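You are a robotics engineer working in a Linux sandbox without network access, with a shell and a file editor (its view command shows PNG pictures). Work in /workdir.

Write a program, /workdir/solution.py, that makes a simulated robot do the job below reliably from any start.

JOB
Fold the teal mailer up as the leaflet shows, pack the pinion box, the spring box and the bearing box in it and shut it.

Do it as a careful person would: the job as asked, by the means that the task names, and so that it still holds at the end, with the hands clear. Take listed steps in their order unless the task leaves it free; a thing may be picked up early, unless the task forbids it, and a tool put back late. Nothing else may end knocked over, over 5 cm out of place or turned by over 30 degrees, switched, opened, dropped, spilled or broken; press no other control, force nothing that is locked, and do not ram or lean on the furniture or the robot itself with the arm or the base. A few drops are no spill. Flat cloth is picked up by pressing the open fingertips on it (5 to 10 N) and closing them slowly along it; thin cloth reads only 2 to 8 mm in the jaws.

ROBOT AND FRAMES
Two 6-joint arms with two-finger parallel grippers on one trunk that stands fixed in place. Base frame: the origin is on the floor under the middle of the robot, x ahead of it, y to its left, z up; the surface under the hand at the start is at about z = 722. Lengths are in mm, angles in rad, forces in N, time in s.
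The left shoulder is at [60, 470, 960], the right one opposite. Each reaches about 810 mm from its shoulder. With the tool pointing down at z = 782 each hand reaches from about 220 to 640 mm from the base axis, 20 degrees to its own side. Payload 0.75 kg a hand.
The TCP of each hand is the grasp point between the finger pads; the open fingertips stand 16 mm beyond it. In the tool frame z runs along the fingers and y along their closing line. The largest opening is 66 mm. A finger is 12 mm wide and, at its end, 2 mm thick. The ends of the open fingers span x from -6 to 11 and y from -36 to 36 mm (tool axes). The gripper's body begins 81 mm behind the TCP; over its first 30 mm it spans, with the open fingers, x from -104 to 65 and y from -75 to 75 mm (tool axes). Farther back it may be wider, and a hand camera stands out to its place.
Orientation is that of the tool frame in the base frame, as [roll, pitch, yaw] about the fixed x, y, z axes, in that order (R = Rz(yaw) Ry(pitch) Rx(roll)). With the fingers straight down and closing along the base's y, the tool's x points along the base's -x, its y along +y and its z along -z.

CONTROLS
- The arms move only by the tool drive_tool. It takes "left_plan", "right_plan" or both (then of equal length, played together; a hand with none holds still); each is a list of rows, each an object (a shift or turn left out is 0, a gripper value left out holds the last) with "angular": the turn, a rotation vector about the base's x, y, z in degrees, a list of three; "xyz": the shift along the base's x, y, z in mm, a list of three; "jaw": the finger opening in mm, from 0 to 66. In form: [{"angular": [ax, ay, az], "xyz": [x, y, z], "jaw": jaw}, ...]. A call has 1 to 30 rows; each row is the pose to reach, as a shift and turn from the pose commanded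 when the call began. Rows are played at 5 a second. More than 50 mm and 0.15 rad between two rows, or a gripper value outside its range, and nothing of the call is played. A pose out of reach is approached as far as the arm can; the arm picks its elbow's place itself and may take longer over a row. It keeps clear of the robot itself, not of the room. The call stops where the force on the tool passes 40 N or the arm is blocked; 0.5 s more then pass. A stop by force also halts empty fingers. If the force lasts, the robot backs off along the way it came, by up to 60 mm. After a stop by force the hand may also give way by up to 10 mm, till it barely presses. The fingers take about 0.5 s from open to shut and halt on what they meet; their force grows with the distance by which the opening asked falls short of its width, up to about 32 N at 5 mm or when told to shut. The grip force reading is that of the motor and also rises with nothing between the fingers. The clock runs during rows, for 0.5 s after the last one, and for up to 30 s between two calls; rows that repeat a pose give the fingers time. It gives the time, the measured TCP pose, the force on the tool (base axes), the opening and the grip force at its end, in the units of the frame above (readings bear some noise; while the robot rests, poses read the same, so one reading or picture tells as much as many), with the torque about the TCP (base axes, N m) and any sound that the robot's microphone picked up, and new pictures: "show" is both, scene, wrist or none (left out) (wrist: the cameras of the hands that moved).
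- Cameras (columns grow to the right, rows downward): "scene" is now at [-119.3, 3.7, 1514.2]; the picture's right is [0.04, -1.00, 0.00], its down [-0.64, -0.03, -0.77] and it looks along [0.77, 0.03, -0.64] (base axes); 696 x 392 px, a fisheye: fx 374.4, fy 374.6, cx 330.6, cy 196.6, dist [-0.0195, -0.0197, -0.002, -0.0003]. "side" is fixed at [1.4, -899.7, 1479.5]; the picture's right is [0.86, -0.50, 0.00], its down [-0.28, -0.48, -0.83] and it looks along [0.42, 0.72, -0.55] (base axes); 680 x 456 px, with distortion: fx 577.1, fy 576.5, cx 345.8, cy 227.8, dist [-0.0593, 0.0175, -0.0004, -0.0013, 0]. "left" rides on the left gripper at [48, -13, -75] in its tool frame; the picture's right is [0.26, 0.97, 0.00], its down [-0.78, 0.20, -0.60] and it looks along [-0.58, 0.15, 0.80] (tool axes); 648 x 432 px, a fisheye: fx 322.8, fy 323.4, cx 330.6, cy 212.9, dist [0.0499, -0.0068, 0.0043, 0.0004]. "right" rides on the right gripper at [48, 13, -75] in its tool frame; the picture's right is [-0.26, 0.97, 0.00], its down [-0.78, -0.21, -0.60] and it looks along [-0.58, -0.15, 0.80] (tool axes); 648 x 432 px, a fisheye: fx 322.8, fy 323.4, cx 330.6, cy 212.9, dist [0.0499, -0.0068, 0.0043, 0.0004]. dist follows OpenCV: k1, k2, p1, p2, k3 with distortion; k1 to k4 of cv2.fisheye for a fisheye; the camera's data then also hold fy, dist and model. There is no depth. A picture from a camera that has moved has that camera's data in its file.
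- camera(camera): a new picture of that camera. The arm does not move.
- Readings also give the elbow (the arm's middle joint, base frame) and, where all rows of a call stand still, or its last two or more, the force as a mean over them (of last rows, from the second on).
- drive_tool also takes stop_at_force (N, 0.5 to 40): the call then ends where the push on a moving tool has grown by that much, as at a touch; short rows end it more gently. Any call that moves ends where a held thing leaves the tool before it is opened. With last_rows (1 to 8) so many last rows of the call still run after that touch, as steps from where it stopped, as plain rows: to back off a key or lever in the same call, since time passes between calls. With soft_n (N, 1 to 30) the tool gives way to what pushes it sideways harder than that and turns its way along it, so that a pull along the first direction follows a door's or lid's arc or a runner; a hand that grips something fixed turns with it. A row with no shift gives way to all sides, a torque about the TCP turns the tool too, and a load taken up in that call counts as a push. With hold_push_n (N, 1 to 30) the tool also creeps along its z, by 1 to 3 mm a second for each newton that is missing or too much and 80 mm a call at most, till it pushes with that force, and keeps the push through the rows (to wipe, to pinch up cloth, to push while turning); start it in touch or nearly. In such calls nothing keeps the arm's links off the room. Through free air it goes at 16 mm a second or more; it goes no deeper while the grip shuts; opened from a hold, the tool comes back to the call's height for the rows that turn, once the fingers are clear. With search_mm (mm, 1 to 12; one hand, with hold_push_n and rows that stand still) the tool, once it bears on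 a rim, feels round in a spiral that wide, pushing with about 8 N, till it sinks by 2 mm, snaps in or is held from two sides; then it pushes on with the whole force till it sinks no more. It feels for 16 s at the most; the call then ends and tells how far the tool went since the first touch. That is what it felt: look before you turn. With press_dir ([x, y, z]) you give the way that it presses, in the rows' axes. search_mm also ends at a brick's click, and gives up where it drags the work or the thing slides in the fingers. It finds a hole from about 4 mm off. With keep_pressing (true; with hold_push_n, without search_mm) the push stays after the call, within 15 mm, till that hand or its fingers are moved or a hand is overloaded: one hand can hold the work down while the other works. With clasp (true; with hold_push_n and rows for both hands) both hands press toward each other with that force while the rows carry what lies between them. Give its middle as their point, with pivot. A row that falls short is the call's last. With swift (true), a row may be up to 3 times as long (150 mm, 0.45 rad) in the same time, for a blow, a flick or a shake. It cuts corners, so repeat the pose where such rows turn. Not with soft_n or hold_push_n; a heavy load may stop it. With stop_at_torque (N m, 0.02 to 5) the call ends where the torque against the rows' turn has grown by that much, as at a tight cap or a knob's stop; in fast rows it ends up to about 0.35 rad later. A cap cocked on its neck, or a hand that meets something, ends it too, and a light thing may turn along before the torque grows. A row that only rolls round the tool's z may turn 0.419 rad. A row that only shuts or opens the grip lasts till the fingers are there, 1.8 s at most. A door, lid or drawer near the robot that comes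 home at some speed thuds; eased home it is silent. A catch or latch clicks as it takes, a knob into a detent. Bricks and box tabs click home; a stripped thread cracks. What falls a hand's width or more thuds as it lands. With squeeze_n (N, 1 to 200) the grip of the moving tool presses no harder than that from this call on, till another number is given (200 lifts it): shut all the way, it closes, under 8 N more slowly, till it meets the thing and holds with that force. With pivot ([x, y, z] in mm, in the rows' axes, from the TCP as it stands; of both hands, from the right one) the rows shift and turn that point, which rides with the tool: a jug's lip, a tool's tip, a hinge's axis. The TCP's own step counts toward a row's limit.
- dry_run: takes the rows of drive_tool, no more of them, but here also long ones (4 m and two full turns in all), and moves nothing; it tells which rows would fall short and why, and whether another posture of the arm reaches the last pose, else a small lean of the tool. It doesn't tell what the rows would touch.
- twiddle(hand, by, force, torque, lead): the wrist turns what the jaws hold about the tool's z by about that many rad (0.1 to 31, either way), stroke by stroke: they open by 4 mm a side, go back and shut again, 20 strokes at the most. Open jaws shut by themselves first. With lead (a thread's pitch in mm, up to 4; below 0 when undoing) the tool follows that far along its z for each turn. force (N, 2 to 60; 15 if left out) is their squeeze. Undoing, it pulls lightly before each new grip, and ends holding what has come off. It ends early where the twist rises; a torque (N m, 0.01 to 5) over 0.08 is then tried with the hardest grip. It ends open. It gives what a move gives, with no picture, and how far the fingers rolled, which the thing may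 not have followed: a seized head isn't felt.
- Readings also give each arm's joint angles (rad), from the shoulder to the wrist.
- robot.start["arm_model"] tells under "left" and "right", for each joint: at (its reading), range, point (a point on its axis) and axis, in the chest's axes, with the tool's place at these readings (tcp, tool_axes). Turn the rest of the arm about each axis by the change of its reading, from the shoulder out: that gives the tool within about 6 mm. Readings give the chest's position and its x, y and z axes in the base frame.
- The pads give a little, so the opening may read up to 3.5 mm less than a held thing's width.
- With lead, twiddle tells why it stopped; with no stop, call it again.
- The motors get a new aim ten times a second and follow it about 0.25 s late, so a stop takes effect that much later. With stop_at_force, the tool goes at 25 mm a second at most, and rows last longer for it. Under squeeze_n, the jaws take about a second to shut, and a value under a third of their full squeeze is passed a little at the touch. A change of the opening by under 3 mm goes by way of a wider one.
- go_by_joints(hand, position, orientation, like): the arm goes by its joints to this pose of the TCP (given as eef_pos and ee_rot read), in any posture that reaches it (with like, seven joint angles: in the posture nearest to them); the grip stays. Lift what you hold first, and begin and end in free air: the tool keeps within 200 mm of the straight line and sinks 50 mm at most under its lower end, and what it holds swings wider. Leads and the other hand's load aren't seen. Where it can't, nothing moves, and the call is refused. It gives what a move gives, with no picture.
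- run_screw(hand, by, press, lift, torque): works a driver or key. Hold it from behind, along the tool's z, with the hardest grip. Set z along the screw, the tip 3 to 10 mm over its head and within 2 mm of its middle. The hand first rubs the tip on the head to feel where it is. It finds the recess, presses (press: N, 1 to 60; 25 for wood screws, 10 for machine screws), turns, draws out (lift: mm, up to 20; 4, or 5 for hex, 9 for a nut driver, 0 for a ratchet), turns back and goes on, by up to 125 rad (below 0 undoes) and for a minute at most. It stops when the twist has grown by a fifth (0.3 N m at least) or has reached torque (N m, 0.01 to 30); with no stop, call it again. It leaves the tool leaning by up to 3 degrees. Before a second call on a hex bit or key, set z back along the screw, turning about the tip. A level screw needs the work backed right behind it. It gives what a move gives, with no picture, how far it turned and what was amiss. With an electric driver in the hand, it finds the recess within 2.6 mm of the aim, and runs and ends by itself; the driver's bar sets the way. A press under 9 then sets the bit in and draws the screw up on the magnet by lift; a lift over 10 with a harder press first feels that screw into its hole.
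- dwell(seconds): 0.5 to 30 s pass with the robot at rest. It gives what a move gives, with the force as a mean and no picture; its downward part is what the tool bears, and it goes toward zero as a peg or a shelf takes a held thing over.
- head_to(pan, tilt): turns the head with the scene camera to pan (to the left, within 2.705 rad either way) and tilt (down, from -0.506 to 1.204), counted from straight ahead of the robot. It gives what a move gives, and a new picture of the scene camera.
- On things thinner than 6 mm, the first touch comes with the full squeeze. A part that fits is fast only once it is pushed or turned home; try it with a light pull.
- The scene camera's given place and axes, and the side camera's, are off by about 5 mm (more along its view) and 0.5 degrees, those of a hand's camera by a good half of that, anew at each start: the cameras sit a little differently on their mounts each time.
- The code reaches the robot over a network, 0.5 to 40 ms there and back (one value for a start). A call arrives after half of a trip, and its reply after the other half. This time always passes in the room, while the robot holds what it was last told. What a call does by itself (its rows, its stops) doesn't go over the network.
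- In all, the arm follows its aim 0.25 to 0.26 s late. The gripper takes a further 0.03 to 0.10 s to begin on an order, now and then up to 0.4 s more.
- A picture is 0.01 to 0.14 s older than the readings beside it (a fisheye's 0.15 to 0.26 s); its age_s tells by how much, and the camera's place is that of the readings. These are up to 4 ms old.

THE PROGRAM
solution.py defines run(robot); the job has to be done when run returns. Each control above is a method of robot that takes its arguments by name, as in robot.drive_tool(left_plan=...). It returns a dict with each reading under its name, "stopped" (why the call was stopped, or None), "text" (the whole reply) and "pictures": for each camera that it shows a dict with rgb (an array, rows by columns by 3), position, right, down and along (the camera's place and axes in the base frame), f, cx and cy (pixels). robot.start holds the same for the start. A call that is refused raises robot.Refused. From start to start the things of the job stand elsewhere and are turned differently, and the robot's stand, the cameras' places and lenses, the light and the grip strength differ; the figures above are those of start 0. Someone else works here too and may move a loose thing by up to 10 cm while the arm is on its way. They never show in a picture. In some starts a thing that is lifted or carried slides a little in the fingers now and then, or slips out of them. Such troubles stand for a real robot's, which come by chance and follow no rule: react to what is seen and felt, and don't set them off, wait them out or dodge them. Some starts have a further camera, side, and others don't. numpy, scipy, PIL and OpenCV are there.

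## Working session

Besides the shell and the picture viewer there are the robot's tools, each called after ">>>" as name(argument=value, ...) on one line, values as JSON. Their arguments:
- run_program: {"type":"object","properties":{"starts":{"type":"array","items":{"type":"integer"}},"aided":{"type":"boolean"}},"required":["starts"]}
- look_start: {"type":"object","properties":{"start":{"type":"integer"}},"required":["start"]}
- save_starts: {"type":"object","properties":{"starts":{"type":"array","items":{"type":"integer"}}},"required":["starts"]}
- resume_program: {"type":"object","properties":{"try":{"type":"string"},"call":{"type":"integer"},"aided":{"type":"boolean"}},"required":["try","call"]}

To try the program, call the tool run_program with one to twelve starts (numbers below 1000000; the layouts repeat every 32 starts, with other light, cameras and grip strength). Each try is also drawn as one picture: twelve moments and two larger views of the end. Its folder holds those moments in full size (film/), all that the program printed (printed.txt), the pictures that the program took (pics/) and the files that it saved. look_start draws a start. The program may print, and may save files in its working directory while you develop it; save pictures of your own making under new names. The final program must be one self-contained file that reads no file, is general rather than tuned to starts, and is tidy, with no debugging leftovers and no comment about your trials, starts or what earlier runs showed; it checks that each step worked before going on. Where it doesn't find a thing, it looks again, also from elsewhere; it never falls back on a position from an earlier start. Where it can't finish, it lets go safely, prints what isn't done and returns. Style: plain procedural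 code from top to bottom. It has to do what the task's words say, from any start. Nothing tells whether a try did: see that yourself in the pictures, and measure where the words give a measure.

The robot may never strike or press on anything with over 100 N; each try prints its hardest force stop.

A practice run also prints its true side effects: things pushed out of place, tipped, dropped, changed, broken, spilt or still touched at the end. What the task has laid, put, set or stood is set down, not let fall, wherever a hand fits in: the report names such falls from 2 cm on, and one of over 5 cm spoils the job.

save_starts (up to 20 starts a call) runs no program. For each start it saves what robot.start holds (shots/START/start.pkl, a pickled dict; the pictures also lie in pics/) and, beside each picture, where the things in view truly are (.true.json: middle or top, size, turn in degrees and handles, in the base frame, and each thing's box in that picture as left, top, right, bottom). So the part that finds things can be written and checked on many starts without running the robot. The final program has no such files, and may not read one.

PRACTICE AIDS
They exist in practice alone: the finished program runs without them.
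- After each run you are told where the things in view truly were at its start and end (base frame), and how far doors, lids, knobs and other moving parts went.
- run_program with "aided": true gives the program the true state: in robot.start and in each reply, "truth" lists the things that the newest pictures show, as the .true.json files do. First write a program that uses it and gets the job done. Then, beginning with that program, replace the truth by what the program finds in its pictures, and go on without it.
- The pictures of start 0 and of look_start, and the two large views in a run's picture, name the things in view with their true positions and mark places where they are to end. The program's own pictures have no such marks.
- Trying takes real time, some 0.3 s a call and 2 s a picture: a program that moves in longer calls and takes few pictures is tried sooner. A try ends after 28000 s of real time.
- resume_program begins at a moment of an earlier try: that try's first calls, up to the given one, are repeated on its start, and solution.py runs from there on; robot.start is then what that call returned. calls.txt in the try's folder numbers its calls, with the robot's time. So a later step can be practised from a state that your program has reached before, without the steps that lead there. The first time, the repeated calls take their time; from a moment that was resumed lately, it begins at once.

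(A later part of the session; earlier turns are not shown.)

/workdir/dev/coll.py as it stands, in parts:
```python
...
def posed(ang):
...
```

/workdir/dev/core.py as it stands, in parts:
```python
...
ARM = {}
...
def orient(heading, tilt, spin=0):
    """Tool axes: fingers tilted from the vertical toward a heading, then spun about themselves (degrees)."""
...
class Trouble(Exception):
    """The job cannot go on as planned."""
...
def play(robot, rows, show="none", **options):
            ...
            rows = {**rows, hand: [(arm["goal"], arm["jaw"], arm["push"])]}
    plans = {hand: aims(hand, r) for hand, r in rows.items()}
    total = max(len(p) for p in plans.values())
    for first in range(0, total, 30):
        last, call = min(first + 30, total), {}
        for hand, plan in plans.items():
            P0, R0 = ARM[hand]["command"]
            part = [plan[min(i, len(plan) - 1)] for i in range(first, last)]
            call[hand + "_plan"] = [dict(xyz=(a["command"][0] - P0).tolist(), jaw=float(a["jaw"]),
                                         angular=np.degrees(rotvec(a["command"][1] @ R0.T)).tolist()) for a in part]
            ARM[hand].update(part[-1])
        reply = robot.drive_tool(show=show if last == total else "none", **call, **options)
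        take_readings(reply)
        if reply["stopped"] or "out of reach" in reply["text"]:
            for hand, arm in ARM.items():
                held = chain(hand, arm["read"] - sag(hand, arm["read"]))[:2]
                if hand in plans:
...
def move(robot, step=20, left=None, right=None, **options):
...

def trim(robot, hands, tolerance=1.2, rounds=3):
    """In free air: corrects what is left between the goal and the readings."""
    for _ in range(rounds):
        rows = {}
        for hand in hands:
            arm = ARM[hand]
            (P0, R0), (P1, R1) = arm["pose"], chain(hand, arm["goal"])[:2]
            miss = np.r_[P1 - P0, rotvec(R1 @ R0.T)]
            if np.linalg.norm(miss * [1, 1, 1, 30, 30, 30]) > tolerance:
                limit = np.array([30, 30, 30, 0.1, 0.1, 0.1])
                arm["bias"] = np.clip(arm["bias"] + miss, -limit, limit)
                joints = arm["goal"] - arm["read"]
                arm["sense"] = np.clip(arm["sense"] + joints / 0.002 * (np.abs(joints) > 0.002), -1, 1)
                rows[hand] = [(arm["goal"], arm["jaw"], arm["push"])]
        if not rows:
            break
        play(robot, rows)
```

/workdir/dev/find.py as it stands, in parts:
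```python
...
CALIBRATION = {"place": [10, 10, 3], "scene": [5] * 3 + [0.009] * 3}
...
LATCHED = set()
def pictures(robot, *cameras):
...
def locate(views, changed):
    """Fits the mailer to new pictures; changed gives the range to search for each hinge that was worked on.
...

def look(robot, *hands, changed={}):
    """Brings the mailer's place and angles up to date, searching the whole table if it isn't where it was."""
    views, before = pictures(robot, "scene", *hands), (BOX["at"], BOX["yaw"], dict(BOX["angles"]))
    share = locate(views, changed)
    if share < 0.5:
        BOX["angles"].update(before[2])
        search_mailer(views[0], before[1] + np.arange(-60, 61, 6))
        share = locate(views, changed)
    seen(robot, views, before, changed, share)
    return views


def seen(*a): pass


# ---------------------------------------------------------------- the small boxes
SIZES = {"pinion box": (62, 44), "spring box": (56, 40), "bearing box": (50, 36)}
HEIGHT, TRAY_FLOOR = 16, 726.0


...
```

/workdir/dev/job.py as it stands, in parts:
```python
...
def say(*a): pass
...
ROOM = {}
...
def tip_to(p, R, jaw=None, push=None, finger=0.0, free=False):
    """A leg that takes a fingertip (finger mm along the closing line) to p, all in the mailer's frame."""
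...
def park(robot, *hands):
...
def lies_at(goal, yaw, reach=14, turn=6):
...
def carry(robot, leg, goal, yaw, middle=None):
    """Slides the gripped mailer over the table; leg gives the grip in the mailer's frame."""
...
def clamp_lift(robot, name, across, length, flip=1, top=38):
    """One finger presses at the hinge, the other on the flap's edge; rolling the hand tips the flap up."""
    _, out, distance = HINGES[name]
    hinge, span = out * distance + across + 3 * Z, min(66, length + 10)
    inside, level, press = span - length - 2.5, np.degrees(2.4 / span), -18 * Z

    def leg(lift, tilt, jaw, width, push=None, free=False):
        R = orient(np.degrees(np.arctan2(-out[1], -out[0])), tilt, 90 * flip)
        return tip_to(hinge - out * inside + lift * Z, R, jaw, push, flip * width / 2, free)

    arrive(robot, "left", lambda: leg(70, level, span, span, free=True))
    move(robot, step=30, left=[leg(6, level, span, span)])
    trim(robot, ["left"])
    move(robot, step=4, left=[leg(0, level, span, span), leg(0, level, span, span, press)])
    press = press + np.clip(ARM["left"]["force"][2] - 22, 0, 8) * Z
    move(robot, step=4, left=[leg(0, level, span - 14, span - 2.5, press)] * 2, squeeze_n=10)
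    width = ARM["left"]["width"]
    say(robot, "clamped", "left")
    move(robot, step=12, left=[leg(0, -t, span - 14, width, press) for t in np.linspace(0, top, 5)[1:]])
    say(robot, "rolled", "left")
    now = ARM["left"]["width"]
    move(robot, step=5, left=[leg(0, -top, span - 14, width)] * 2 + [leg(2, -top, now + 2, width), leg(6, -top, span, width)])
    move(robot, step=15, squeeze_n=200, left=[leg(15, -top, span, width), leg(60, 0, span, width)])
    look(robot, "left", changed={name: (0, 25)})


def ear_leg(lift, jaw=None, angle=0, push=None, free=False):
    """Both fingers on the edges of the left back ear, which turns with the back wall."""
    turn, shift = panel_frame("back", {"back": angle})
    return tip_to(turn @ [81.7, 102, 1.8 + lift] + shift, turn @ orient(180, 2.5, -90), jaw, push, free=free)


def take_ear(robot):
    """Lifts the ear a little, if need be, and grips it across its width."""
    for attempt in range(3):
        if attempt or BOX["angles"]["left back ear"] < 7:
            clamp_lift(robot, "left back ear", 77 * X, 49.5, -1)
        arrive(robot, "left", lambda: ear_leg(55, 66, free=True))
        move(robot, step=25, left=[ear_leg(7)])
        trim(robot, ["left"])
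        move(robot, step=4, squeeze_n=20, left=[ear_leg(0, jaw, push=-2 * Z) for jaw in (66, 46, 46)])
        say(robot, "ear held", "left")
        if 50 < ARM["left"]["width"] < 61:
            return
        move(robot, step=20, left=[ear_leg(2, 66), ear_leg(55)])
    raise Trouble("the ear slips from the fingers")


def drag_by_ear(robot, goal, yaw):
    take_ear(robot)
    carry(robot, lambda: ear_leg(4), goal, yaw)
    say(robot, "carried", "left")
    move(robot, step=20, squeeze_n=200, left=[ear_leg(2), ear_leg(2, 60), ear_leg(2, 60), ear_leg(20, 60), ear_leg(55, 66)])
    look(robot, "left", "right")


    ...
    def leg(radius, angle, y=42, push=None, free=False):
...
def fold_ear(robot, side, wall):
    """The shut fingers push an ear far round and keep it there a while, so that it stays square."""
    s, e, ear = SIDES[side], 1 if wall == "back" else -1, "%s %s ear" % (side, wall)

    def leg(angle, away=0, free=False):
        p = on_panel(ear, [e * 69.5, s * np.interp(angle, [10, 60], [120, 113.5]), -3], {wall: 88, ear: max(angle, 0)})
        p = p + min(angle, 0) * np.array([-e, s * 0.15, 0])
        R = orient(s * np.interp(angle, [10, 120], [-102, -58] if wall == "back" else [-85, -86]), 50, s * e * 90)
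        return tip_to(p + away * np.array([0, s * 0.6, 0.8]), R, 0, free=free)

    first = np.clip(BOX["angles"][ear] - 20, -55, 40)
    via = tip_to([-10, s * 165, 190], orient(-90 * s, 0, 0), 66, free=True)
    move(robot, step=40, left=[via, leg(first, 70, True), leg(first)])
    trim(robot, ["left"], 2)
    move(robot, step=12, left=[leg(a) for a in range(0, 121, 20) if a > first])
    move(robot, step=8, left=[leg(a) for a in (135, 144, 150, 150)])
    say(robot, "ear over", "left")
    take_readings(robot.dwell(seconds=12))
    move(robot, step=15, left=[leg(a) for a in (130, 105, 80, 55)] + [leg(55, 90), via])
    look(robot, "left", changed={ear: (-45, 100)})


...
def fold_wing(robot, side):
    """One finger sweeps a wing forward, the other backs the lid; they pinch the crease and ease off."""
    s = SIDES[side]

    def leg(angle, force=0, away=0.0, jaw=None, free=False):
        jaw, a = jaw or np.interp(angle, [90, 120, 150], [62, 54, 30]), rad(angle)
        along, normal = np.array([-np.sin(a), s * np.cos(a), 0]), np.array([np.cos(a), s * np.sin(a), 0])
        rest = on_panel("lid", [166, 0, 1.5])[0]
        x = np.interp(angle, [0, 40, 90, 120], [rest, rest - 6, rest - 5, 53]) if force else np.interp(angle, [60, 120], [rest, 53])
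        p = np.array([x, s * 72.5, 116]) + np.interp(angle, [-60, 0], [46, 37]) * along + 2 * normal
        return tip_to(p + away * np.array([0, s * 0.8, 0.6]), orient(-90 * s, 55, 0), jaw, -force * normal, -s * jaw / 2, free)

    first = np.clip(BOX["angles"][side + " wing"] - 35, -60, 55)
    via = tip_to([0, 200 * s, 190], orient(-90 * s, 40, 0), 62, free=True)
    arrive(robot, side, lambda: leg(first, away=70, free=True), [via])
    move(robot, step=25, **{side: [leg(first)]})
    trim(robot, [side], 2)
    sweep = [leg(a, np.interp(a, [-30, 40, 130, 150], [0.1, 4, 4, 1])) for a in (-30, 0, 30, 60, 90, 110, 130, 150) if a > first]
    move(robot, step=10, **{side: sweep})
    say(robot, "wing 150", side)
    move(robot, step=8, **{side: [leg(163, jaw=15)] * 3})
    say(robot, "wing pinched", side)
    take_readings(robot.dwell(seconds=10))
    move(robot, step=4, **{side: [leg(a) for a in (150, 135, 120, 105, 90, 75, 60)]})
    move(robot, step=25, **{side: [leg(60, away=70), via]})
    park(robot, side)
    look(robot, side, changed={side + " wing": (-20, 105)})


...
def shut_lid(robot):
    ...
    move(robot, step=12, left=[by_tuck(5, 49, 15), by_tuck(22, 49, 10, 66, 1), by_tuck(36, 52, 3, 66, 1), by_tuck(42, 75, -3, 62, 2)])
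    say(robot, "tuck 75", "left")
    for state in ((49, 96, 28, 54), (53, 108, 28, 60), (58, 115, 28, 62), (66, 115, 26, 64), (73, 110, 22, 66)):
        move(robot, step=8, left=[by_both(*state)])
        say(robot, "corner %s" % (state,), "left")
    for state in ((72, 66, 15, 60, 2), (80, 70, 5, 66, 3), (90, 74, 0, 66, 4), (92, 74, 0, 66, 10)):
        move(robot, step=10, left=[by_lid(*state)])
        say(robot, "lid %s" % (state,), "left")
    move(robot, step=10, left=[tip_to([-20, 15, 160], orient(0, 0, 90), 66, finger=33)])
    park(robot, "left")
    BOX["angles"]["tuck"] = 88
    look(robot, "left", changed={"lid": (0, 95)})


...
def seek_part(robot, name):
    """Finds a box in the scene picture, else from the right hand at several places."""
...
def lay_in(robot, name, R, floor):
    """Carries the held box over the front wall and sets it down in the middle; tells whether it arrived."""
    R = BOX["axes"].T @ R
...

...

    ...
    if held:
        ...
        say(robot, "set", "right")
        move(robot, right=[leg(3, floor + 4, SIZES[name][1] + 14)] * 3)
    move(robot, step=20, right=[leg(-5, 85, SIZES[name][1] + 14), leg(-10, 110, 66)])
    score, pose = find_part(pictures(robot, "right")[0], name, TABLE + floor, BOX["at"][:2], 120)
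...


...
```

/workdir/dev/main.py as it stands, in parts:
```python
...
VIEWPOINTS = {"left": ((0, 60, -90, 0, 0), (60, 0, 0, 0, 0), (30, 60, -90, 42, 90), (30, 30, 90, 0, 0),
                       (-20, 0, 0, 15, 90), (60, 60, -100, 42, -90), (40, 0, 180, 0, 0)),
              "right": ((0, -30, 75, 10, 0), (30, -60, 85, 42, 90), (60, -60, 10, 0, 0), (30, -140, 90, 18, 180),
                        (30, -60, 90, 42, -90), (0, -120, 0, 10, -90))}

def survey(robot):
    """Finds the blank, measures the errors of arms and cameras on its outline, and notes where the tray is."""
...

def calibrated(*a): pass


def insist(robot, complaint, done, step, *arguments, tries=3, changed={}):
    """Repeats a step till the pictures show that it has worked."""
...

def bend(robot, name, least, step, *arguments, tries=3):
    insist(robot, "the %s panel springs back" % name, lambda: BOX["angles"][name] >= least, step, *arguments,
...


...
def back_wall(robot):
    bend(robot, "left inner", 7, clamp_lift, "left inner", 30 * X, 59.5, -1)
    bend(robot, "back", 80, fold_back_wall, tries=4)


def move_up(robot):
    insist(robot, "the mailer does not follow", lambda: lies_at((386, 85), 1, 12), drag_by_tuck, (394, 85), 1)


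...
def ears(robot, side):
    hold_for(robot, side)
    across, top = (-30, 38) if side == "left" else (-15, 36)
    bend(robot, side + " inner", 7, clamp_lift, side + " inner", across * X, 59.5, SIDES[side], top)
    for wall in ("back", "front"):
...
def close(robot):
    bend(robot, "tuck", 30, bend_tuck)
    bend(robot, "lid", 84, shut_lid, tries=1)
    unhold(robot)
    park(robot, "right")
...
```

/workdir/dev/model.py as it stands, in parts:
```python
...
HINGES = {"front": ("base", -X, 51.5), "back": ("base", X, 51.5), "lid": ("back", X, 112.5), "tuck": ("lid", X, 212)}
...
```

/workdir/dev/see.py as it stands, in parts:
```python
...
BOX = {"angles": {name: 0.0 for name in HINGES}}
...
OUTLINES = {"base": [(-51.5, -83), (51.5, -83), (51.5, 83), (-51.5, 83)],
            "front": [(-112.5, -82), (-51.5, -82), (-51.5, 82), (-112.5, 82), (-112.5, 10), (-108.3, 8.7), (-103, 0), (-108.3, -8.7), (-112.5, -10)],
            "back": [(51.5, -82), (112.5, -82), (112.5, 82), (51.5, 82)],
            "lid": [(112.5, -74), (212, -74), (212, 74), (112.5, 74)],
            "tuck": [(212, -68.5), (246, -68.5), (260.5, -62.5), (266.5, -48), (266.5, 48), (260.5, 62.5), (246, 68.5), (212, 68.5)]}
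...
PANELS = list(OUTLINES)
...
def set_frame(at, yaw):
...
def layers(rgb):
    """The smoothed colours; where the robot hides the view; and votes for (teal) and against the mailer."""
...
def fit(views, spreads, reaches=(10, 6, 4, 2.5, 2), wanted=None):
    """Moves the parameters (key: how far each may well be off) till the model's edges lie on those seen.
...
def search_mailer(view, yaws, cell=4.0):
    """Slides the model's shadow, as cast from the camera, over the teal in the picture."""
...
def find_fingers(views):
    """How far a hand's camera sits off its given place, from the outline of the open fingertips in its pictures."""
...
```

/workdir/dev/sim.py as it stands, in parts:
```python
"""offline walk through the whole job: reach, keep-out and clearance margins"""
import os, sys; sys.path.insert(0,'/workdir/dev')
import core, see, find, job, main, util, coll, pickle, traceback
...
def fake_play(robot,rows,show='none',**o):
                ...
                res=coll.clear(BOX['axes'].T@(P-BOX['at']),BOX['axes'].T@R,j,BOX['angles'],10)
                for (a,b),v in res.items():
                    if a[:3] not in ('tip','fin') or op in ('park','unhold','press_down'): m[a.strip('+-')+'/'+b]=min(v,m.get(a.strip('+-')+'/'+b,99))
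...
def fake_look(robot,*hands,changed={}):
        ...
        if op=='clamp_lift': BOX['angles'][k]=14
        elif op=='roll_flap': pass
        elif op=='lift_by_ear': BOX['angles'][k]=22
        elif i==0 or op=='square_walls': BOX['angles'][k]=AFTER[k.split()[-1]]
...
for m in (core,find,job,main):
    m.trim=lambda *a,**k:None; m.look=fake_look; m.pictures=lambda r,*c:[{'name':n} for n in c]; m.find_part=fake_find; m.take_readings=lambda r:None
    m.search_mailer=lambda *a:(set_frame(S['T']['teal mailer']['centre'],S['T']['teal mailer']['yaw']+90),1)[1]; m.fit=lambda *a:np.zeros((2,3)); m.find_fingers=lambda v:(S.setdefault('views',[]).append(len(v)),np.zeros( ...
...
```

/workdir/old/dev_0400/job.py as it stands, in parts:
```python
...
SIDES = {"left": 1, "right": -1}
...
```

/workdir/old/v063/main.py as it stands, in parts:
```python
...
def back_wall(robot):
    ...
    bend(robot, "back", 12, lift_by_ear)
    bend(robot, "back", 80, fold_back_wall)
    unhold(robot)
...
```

View /tmp/m.png

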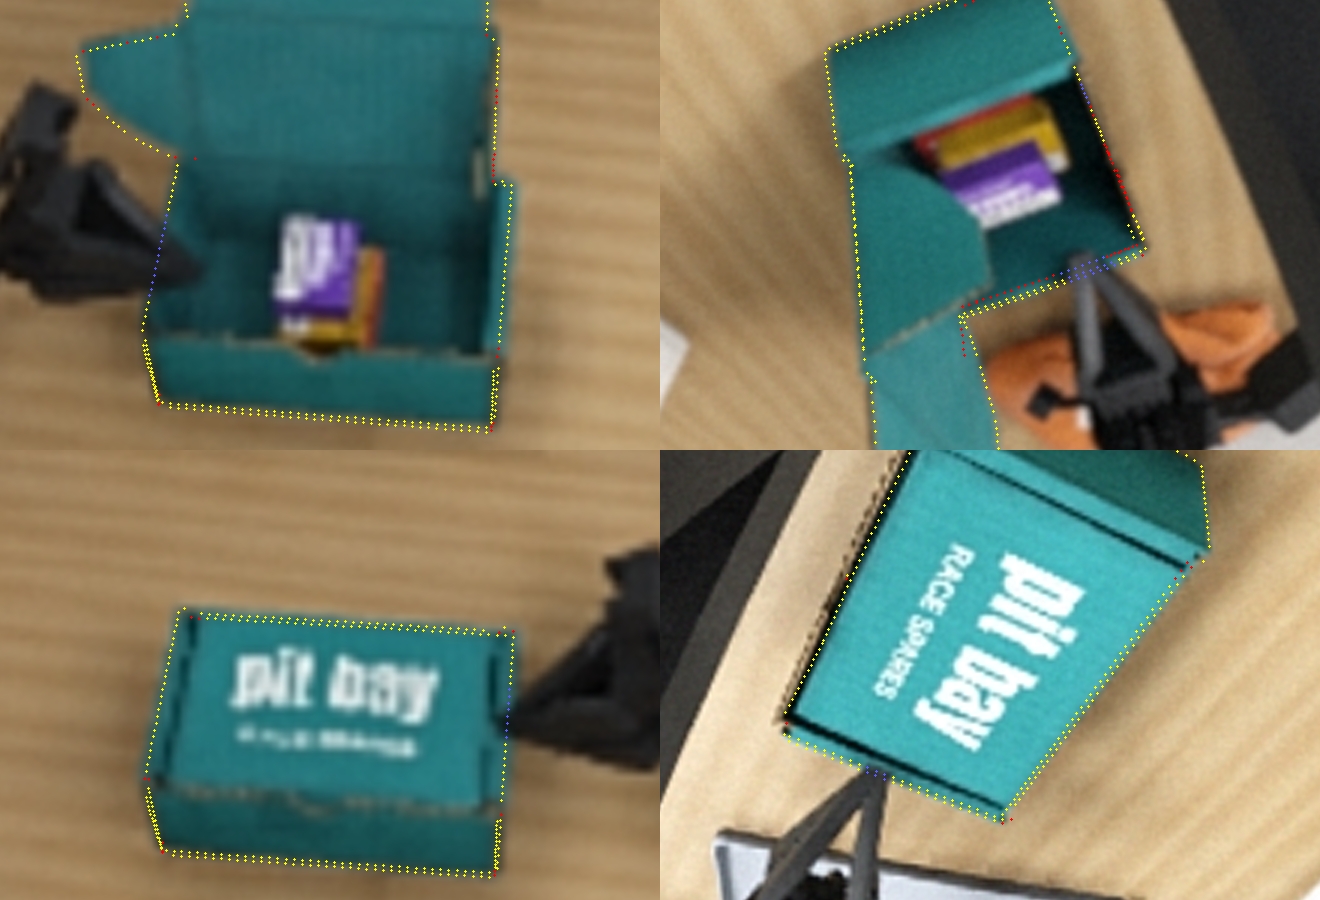

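```bash
cd /workdir; cat > dev/ed.py <<'E'
def sub(f,a,b,n=1):
    s=open('/workdir/dev/'+f).read(); assert s.count(a)>=1,(f,a); assert n==0 or s.count(a)==n,(f,a,s.count(a)); open('/workdir/dev/'+f,'w').write(s.replace(a,b))
def between(f,a,b,new):
    s=open('/workdir/dev/'+f).read(); i=s.index(a); j=s.index(b,i+1); open('/workdir/dev/'+f,'w').write(s[:i]+new+s[j:])
E
python3 - <<'E'
import sys; sys.path.insert(0,'/workdir/dev')
from ed import *
sub('core.py','jaw=float(a["jaw"])','jaw=float(np.clip(a["jaw"], 0, 66))')
sub('core.py','def trim(robot, hands, tolerance=1.2, rounds=3):','def trim(robot, hands, tolerance=1.2):')
sub('core.py','    for _ in range(rounds):\n','    for swing in (2, 1, 0.5, 0.5, 0.5):\n')
sub('core.py','''arm["sense"] + joints / 0.002 * (np.abs(joints) > 0.002), -1, 1)''','''arm["sense"] + np.clip(joints / 0.002, -swing, swing) * (np.abs(joints) > 0.002), -1, 1)''')
between('find.py','def look(','def seen(','''def look(robot, *hands, changed={}):
    """Brings the mailer's place and angles up to date. If it isn't as expected, the whole table is searched, then every hinge."""
    before = BOX["at"], BOX["yaw"], dict(BOX["angles"])
    for attempt in range(3):
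        views = pictures(robot, "scene", *hands)
        if attempt:
            BOX["angles"].update(before[2])
            search_mailer(views[0], before[1] + np.arange(-60, 61, 6))
        if attempt == 2:
            changed = {name: (-45, 105) for name in HINGES if name not in LATCHED}
        share = locate(views, changed)
        seen(robot, views, before, changed, share)
        if share > 0.5:
            return
        robot.dwell(seconds=3)
    raise Trouble("the mailer is not to be made out")


''')
sub('job.py','''    say(robot, "clamped", "left")
    move(robot, step=12, left=[leg(0, -t, span - 14, width, press) for t in np.linspace(0, top, 5)[1:]])
''','''    say(robot, "clamped", "left")
    if width < span - 10.5:
        move(robot, step=15, squeeze_n=200, left=[leg(6, level, width, width), leg(60, level, span, span)])
        return
    move(robot, step=12, left=[leg(0, -t, span - 14, width, press) for t in np.linspace(0, top, 5)[1:]])
''')
sub('job.py','''    """Both fingers on the edges of the left back ear, which turns with the back wall."""''','''    """Both fingers on the edges of the left back ear, clear above the slot beside it; it turns with the back wall."""''')
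sub('job.py','[81.7, 102, 1.8 + lift]','[81.7, 103, 5.2 + lift]')
sub('job.py','''        if attempt or BOX["angles"]["left back ear"] < 7:
            clamp_lift(robot, "left back ear", 77 * X, 49.5, -1)
''','''        if attempt or BOX["angles"]["left back ear"] < 12:
            clamp_lift(robot, "left back ear", 77 * X, 49.5, -1, 42)
        if BOX["angles"]["left back ear"] < 12:
            continue
''')
sub('job.py','''        move(robot, step=25, left=[ear_leg(7)])
        trim(robot, ["left"])
        move(robot, step=4, squeeze_n=20, left=[ear_leg(0, jaw, push=-2 * Z) for jaw in (66, 46, 46)])''','''        move(robot, step=25, left=[ear_leg(4)])
        trim(robot, ["left"])
        move(robot, step=4, squeeze_n=20, left=[ear_leg(0, jaw) for jaw in (66, 46, 46)])''')
sub('job.py','def ear_leg(lift, jaw=None, angle=0, push=None, free=False):','def ear_leg(lift, jaw=None, angle=0, free=False):')
sub('job.py','orient(180, 2.5, -90), jaw, push, free=free)','orient(180, 2.5, -90), jaw, free=free)')
sub('job.py','''    for attempt in range(3):
        if attempt or BOX["angles"]["left back''','''    for attempt in range(4):
        if attempt or BOX["angles"]["left back''')
sub('job.py','carry(robot, lambda: ear_leg(4), goal, yaw)','carry(robot, lambda: ear_leg(3), goal, yaw)')
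sub('job.py','left=[ear_leg(2), ear_leg(2, 60), ear_leg(2, 60), ear_leg(20, 60), ear_leg(55, 66)])','left=[ear_leg(1), ear_leg(1, 64), ear_leg(1, 64), ear_leg(20, 64), ear_leg(55, 66)])')
sub('job.py','''    look(robot, "left", changed={ear: (-45, 100)})''','''    BOX["angles"][ear] = 88
    look(robot, "left", changed={wall: (70, 97), ear: (-45, 100)})''')
sub('job.py','''    move(robot, step=25, **{side: [leg(60, away=70), via]})
    park(robot, side)
    look(robot, side, changed={side + " wing": (-20, 105)})''','''    move(robot, step=25, **{side: [leg(60, away=70), via, tip_to([0, 125 * s, 210], orient(-90 * s, 0, 0), 66, free=True)]})
    BOX["angles"][side + " wing"] = 94
    look(robot, side, changed={"back": (82, 95), side + " wing": (-20, 105)})''')
sub('job.py','''    move(robot, step=10, left=[tip_to([-20, 15, 160], orient(0, 0, 90), 66, finger=33)])
    park(robot, "left")
    BOX["angles"]["tuck"] = 88
    look(robot, "left", changed={"lid": (0, 95)})''','''    move(robot, step=10, left=[tip_to([-20, 15, 160], orient(0, 0, 90), 66, finger=33)])
    move(robot, step=40, left=[tip_to([-10, 170, 170], orient(-90, 0, 0), 66, free=True), tip_to([-10, 190, 75], orient(-90, 15, 0), 66, free=True)])
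    BOX["angles"].update(back=91, lid=91, tuck=88)
    look(robot, "left", changed={"lid": (0, 93), "tuck": (30, 95)})
    park(robot, "left")''')
sub('job.py','''        move(robot, right=[leg(3, floor + 4, SIZES[name][1] + 14)] * 3)
    move(robot, step=20, right=[leg(-5, 85, SIZES[name][1] + 14), leg(-10, 110, 66)])''','''        move(robot, right=[leg(3, floor + 4, 66)] * 3)
    move(robot, step=20, right=[leg(-5, 85, 66), leg(-10, 110, 66)])''')
sub('main.py','lambda: lies_at((386, 85), 1, 12), drag_by_tuck, (394, 85), 1)','lambda: lies_at((393, 85), 1, 17), drag_by_tuck, (389, 85), 1)')
sub('main.py','''    across, top = (-30, 38) if side == "left" else (-15, 36)
    bend(robot, side + " inner", 7, clamp_lift, side + " inner", across * X, 59.5, SIDES[side], top)''','''    bend(robot, side + " inner", 7, clamp_lift, side + " inner", -30 * X, 59.5, SIDES[side], 35)''')
sub('main.py','def bend(robot, name, least, step, *arguments, tries=3):','def bend(robot, name, least, step, *arguments, tries=4):')
sub('main.py','bend(robot, "back", 80, fold_back_wall, tries=4)','bend(robot, "back", 80, fold_back_wall)')
sub('main.py','''    bend(robot, "lid", 84, shut_lid, tries=1)
''','''    insist(robot, "the lid does not stay shut", lambda: BOX["angles"]["lid"] > 85 and BOX["angles"]["tuck"] > 80, shut_lid, tries=1)
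''')
# survey
between('main.py','def survey(','def calibrated(','''def find_blank(robot):
    for pan, tilt in ((0.1, 0.95), (0.5, 0.85), (-0.4, 0.85), (0.1, 0.6)):
        robot.head_to(pan=pan, tilt=tilt)
        scene = pictures(robot, "scene")[0]
        set_frame((400, 120), 0)
        if search_mailer(scene, np.arange(-180, 180, 6)) > 0.55:
            fit([scene], {"place": [10, 10, 5], "scene": CALIBRATION["scene"]})
            return scene
    raise Trouble("the blank is not to be seen")


def look_round(robot, hand):
    """Pictures of the blank from one hand in several postures."""
    views = []
    for dx, dy, *way in VIEWPOINTS[hand]:
        R = orient(*way)
        spot = np.clip(BOX["at"], [340, 100 if hand == "left" else 0, 0], [365, 200 if hand == "left" else 120, 999]) + [dx, dy, 0]
        P = spot - R @ ([48, 0, -75] + 250 * np.array([-0.6, 0, 0.8]))
        try:
            move(robot, step=45, **{hand: [(P + max(0, 300 - P[0]) * X, R, 66, None, True)]})
        except Trouble:
            continue
        views += pictures(robot, hand)
    ARM[hand]["mount"][:3] = find_fingers(views)
    park(robot, hand)
    return views


def survey(robot):
    """Finds the blank, measures the errors of arms and cameras on its outline, and notes where the tray is."""
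    park(robot, "left", "right")
    for _ in range(3):
        scene = find_blank(robot)
        views = look_round(robot, "left") + look_round(robot, "right")
        if np.mean(np.abs(pictures(robot, "scene")[0]["votes"] - scene["votes"])[scene["votes"] > 0] > 1) < 0.04:
            break
    share = fit(views + [scene], CALIBRATION, (25, 15, 8, 5, 3, 2, 2)).sum(1)
    calibrated(robot, views + [scene], share)
    places = np.array([seek_part(robot, name)[:2] for name in SIZES])
    slope, level = np.polyfit(places[:, 0], places[:, 1], 1)
    ends = places[:, 0].mean() + np.array([-230, -135, 125, 220])
    ROOM["tray"] = ends, slope * ends + level + 50 * np.hypot(1, slope) - [95, 0, 0, 95]
    ROOM["far"] = max(596, max((BOX["axes"] @ [*corner, 0])[0] for name in PANELS for corner in OUTLINES[name]) + BOX["at"][0])


''')
sub('sim.py',"[{'name':n} for n in c]","[{'name':n,'votes':np.ones(3)} for n in c]")
sub('sim.py',"                for (a,b),v in res.items():","""                for k,W in coll.posed(BOX['angles']).items():
                    W=W@BOX['axes'].T+BOX['at']; d=pt[2]-pt[3]; t=np.clip((W-pt[3])@d/(d@d),0,1); v=np.linalg.norm(W-pt[3]-t[:,None]*d,axis=1).min()-45
                    if v<3: res['arm',k]=v
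                for (a,b),v in res.items():""")
sub('sim.py',"        elif op=='roll_flap': pass\n","        elif op in('roll_flap','fold_ear','fold_wing','shut_lid'): pass\n")
E
python3 dev/sim.py "[9]" 8 15 p; python3 - <<'E'
import sys; sys.path.insert(0,'/workdir/dev')
from util import *
from see import layers
for s in (9,13,14,20,24,29):
    F=sorted(glob.glob('/workdir/runs/064_start%d/pics/*scene.png'%s)); a,b=[layers(np.array(Image.open(f).convert('RGB')))['votes'] for f in (F[2],F[3])]
    print(s,F[2][-13:],F[3][-13:],(a>0).sum(),np.mean(np.abs(a-b)[a>0]>1), np.mean(np.abs(a-np.roll(b,3,1))[a>0]>1))
E
```

```text
9 [7, 5] 
9 004_scene.png 056_scene.png 21736 0.006854987118145013 0.08005152741994848
13 004_scene.png 056_scene.png 13623 0.005945826910372164 0.06606474344857961
14 004_scene.png 055_scene.png 23767 0.007741826902848487 0.08410821727605504
20 004_scene.png 056_scene.png 22937 0.007673191786196974 0.08109168592230893
24 004_scene.png 056_scene.png 18114 0.022027161311692613 0.08258805343932869
29 004_scene.png 055_scene.png 15174 0.007446948728087518 0.06748385396072229
```

```bash
cd /workdir; ls; ls dev; wc -l dev/*.py; cat solution.py
```

```text
dev
old
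pics
runs
shots
solution.py
start0
__pycache__
blank.png
cal1.pkl
calposes.py
coll.py
core.py
drv.py
dv.py
ed.py
find.py
flat.py
job.py
kin.py
leaflet.pkl
lib.py
lid_ok.py
main.py
model.py
mont.py
off.py
pr.sh
see.py
sim.py
util.py
vt.py
vtest.py
     0 dev/calposes.py
    49 dev/coll.py
   224 dev/core.py
    86 dev/drv.py
   109 dev/dv.py
     4 dev/ed.py
   115 dev/find.py
    49 dev/flat.py
   575 dev/job.py
    36 dev/kin.py
   102 dev/lib.py
    18 dev/lid_ok.py
   173 dev/main.py
    25 dev/model.py
    17 dev/mont.py
    39 dev/off.py
   276 dev/see.py
    79 dev/sim.py
    30 dev/util.py
    29 dev/vt.py
    16 dev/vtest.py
  2051 total
import sys; sys.path.insert(0,'/workdir/dev')
import drv
def run(robot):
    drv.drive(robot, override=True)
```

```bash
cd /workdir; cat dev/core.py
```

```text
import numpy as np
from scipy.spatial.transform import Rotation

# ---------------------------------------------------------------- arm model
HANDS = ("left", "right")
SHOULDER = {"left": np.array([60.0, 470, 960]), "right": np.array([60.0, -470, 960])}
SIGNS = {"left": np.array([-1.0, 1, 1, -1, 1, -1]), "right": np.ones(6)}
LOW = np.array([-3.05, -1.81, 0.04, -3.05, -1.83, -3.05])
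HIGH = np.array([3.05, 1.22, 3.10, 3.05, 2.19, 3.05])
FLANGE = np.array([[0.0, 0, 1], [0, 1, 0], [-1, 0, 0]])
DOWN = np.diag([-1.0, 1, -1])
LAG = np.array([4.5, 12.5, 7.0, 2.5, 2.5, 6.0]) * 1e-3      # rad that friction holds a joint back
GIVE = np.array([5.0, 4.3, 4.0, 15.0, 5.0, 50.0]) * 1e-6    # rad per N mm
rad = np.radians
ARM = {}
HEARD = []


def rot_x(a):
    c, s = np.cos(a), np.sin(a)
    return np.array([[1, 0, 0], [0, c, -s], [0, s, c]])


def rot_y(a):
    c, s = np.cos(a), np.sin(a)
    return np.array([[c, 0, s], [0, 1, 0], [-s, 0, c]])


def rot_z(a):
    c, s = np.cos(a), np.sin(a)
    return np.array([[c, -s, 0], [s, c, 0], [0, 0, 1]])


def rotvec(R):
    return Rotation.from_matrix(R).as_rotvec()


def rotmat(w):
    return Rotation.from_rotvec(w).as_matrix()


def orient(heading, tilt, spin=0):
    """Tool axes: fingers tilted from the vertical toward a heading, then spun about themselves (degrees)."""
    return rot_z(rad(heading)) @ rot_y(-rad(tilt)) @ DOWN @ rot_z(rad(spin))


def chain(hand, q):
    """TCP, tool axes, joint axes and points on these axes."""
    q = q * SIGNS[hand]
    R1 = rot_z(q[0])
    R2 = R1 @ rot_y(q[1])
    elbow = SHOULDER[hand] + R2 @ [60, 0, 300]
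    R3 = R2 @ rot_y(q[2] - np.pi / 2)
    wrist = elbow + 300 * R3[:, 0]
    R4 = R3 @ rot_x(q[3])
    R5 = R4 @ rot_y(q[4])
    axes = np.array([R1[:, 2], R1[:, 1], R1[:, 1], R3[:, 0], R4[:, 1], R5[:, 0]]) * SIGNS[hand][:, None]
    points = np.array([SHOULDER[hand], SHOULDER[hand], elbow, wrist, wrist, wrist])
    return wrist + 199.7 * R5[:, 0], R5 @ rot_x(q[5]) @ FLANGE, axes, points


def solve(hand, P, R, like=None):
    """Joint angles for a pose (the wrist posture nearest to like), or None beyond the arm's length."""
    w = P - 199.7 * R[:, 2] - SHOULDER[hand]
    flat, dist, upper = np.hypot(w[0], w[1]), np.linalg.norm(w), np.hypot(60, 300)
    if dist > upper + 299.5:
        return None
    lean = np.arctan2(flat, w[2]) - np.arccos((upper ** 2 + dist ** 2 - 300 ** 2) / (2 * upper * dist))
    bend = np.pi - np.arccos((upper ** 2 + 300 ** 2 - dist ** 2) / (600 * upper))
    q1, q2, q3 = np.arctan2(w[1], w[0]), lean - np.arctan2(60, 300), bend + np.arctan2(60, 300)
    M = (rot_z(q1) @ rot_y(q2 + q3 - np.pi / 2)).T @ R @ FLANGE.T
    q4, q5, q6 = np.arctan2(M[1, 0], -M[2, 0]), np.arccos(np.clip(M[0, 0], -1, 1)), np.arctan2(M[0, 1], M[0, 2])
    both = [np.array([q1, q2, q3, q4, q5, q6]) * SIGNS[hand],
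            np.array([q1, q2, q3, q4 - np.copysign(np.pi, q4), -q5, q6 - np.copysign(np.pi, q6)]) * SIGNS[hand]]
    if like is None:
        return both[0] if abs(q4) < 2.6 else both[1]
    return min(both, key=lambda q: np.abs(q - like).sum())


def sag(hand, q):
    """How far each joint hangs off its command under the arm's weight."""
    P, R, axes, points = chain(hand, q)
    load = lambda at: np.cross(at - points, [0, 0, -1e-6]).__mul__(axes).sum(1)
    return (load(points[2]) * [0, 49, 0, 0, 0, 0] + load(points[3]) * [0, -17, 45, 0, 0, 0]
            + load(P) * [0, 35, -4, 51, 17, 0] + (load(P - 100 * R[:, 0]) - load(P)) * [0, 0, 0, -22, -18, 39])


# ---------------------------------------------------------------- moving
class Trouble(Exception):
    """The job cannot go on as planned."""


def read_pose(reply, hand):
    return np.array(reply[hand + "_eef_pos"]), Rotation.from_euler("xyz", reply[hand + "_ee_rot"]).as_matrix()


def take_readings(reply):
    HEARD.extend(line for line in reply["text"].split("\n") if line.startswith("heard"))
    for hand, arm in ARM.items():
        joints = np.delete(np.array(reply[hand + "_joint angles"]), 2)
        arm["pose"] = read_pose(reply, hand)
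        fine = solve(hand, *arm["pose"], like=joints)
        arm["read"] = fine if fine is not None and np.abs(fine - joints).max() < 0.02 else joints
        arm["force"] = np.array(reply.get(hand + "_mean force", reply[hand + "_ft_force"]))
        arm["width"] = reply[hand + "_gripper_width"]


def begin(robot):
    for hand in HANDS:
        ARM[hand] = dict(offset=np.zeros(6), mount=np.zeros(6), sense=np.zeros(6), bias=np.zeros(6),
                         push=np.zeros(3), jaw=66.0)
    take_readings(robot.start)
    for hand, arm in ARM.items():
        arm["goal"] = arm["read"].copy()
        arm["command"] = (chain(hand, arm["read"] - sag(hand, arm["read"]))[0], DOWN)


def hand_pose(hand, key="read"):
    """Where the hand truly is (or, with key "goal", where it was last sent)."""
    return chain(hand, ARM[hand][key] + ARM[hand]["offset"])[:2]


def joints_for(hand, P, R, like=None):
    q = solve(hand, P, R, like)
    if q is None or (q - ARM[hand]["offset"] < LOW + 0.03).any() or (q - ARM[hand]["offset"] > HIGH - 0.03).any():
        raise Trouble("the %s hand cannot reach %s" % (hand, np.round(P)))
    return q - ARM[hand]["offset"]


def stations(hand, way, step):
    """Cuts a way of (TCP, axes, jaw, push, free) into rows of (joints, jaw, push); free legs go by the joints."""
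    arm = ARM[hand]
    q, jaw, push, rows = arm["goal"], arm["jaw"], arm["push"], []
    for P1, R1, jaw1, push1, free in way:
        P0, R0 = chain(hand, q + arm["offset"])[:2]
        q0, jaw0, push0 = q, jaw, push
        P1, R1 = P0 if P1 is None else P1, R0 if R1 is None else R1
        jaw, push = jaw if jaw1 is None else jaw1, np.zeros(3) if push1 is None else np.array(push1, float)
        turn = rotvec(R1 @ R0.T)
        count = max(np.linalg.norm(P1 - P0) / step, np.linalg.norm(turn) / min(0.11, step / 100), 1)
        if free:
            q1 = joints_for(hand, P1, R1)
            count = max(count, np.abs(q1 - q0).max() / 0.12)
        count = int(np.ceil(count - 1e-6))
        for t in np.arange(1, count + 1) / count:
            q = q0 + (q1 - q0) * t if free else joints_for(hand, P0 + (P1 - P0) * t, rotmat(turn * t) @ R0, q)
            rows.append((q, jaw0 + (jaw - jaw0) * t, push0 + (push - push0) * t))
    return rows


def aims(hand, rows):
    """Commanded poses that make the soft arm pass through these rows, no step larger than is allowed."""
    arm = ARM[hand]
    last, sense, pose, out = arm["goal"], arm["sense"], arm["command"], []
    for q, jaw, push in rows:
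        sense = np.clip(sense + (q - last) / 0.002, -1, 1)
        P, R, axes, points = chain(hand, q)
        torque = np.cross(axes, P + 16 * R[:, 2] - points) @ push
        P, R = chain(hand, q - sag(hand, q) + LAG * sense + GIVE * torque)[:2]
        P, R = P + arm["bias"][:3], rotmat(arm["bias"][3:]) @ R
        turn = rotvec(R @ pose[1].T)
        count = int(max(np.linalg.norm(P - pose[0]) / 48, np.linalg.norm(turn) / 0.145, np.abs(q - last).max() / 0.2)) + 1
        for t in np.arange(1, count + 1) / count:
            out.append(dict(command=(pose[0] + (P - pose[0]) * t, rotmat(turn * t) @ pose[1]),
                            goal=last + (q - last) * t, sense=sense, jaw=jaw, push=push))
        last, pose = q, (P, R)
    return out


def play(robot, rows, show="none", **options):
    """Plays rows of both hands together. A stopped call makes the measured pose the new starting point."""
    for hand, arm in ARM.items():
        if arm.pop("slack", False) and hand not in rows:
            rows = {**rows, hand: [(arm["goal"], arm["jaw"], arm["push"])]}
    plans = {hand: aims(hand, r) for hand, r in rows.items()}
    total = max(len(p) for p in plans.values())
    for first in range(0, total, 30):
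        last, call = min(first + 30, total), {}
        for hand, plan in plans.items():
            P0, R0 = ARM[hand]["command"]
            part = [plan[min(i, len(plan) - 1)] for i in range(first, last)]
            call[hand + "_plan"] = [dict(xyz=(a["command"][0] - P0).tolist(), jaw=float(np.clip(a["jaw"], 0, 66)),
                                         angular=np.degrees(rotvec(a["command"][1] @ R0.T)).tolist()) for a in part]
            ARM[hand].update(part[-1])
        reply = robot.drive_tool(show=show if last == total else "none", **call, **options)
        take_readings(reply)
        if reply["stopped"] or "out of reach" in reply["text"]:
            for hand, arm in ARM.items():
                held = chain(hand, arm["read"] - sag(hand, arm["read"]))[:2]
                if hand in plans:
                    arm.update(command=held, goal=arm["read"], sense=np.zeros(6), push=np.zeros(3), bias=np.zeros(6))
                elif reply["stopped"]:
                    arm.update(command=held, bias=np.zeros(6), slack=True)
            if "left the tool" in str(reply["stopped"]):
                done = first + int(reply["stopped"].split("row ")[1].split()[0])
                rest = {hand: [(a["goal"], a["jaw"], a["push"]) for a in plan[min(done, len(plan) - 1):]]
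                        for hand, plan in plans.items()}
                return play(robot, rest, show, **options)
            raise Trouble(reply["stopped"] or [l for l in reply["text"].split("\n") if "out of reach" in l][0])
    return reply


def move(robot, step=20, left=None, right=None, **options):
    ways = {hand: way for hand, way in zip(HANDS, (left, right)) if way}
    return play(robot, {hand: stations(hand, way, step) for hand, way in ways.items()}, **options)


def trim(robot, hands, tolerance=1.2):
    """In free air: corrects what is left between the goal and the readings."""
    for swing in (2, 1, 0.5, 0.5, 0.5):
        rows = {}
        for hand in hands:
            arm = ARM[hand]
            (P0, R0), (P1, R1) = arm["pose"], chain(hand, arm["goal"])[:2]
            miss = np.r_[P1 - P0, rotvec(R1 @ R0.T)]
            if np.linalg.norm(miss * [1, 1, 1, 30, 30, 30]) > tolerance:
                limit = np.array([30, 30, 30, 0.1, 0.1, 0.1])
                arm["bias"] = np.clip(arm["bias"] + miss, -limit, limit)
                joints = arm["goal"] - arm["read"]
                arm["sense"] = np.clip(arm["sense"] + np.clip(joints / 0.002, -swing, swing) * (np.abs(joints) > 0.002), -1, 1)
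                rows[hand] = [(arm["goal"], arm["jaw"], arm["push"])]
        if not rows:
            break
        play(robot, rows)
```

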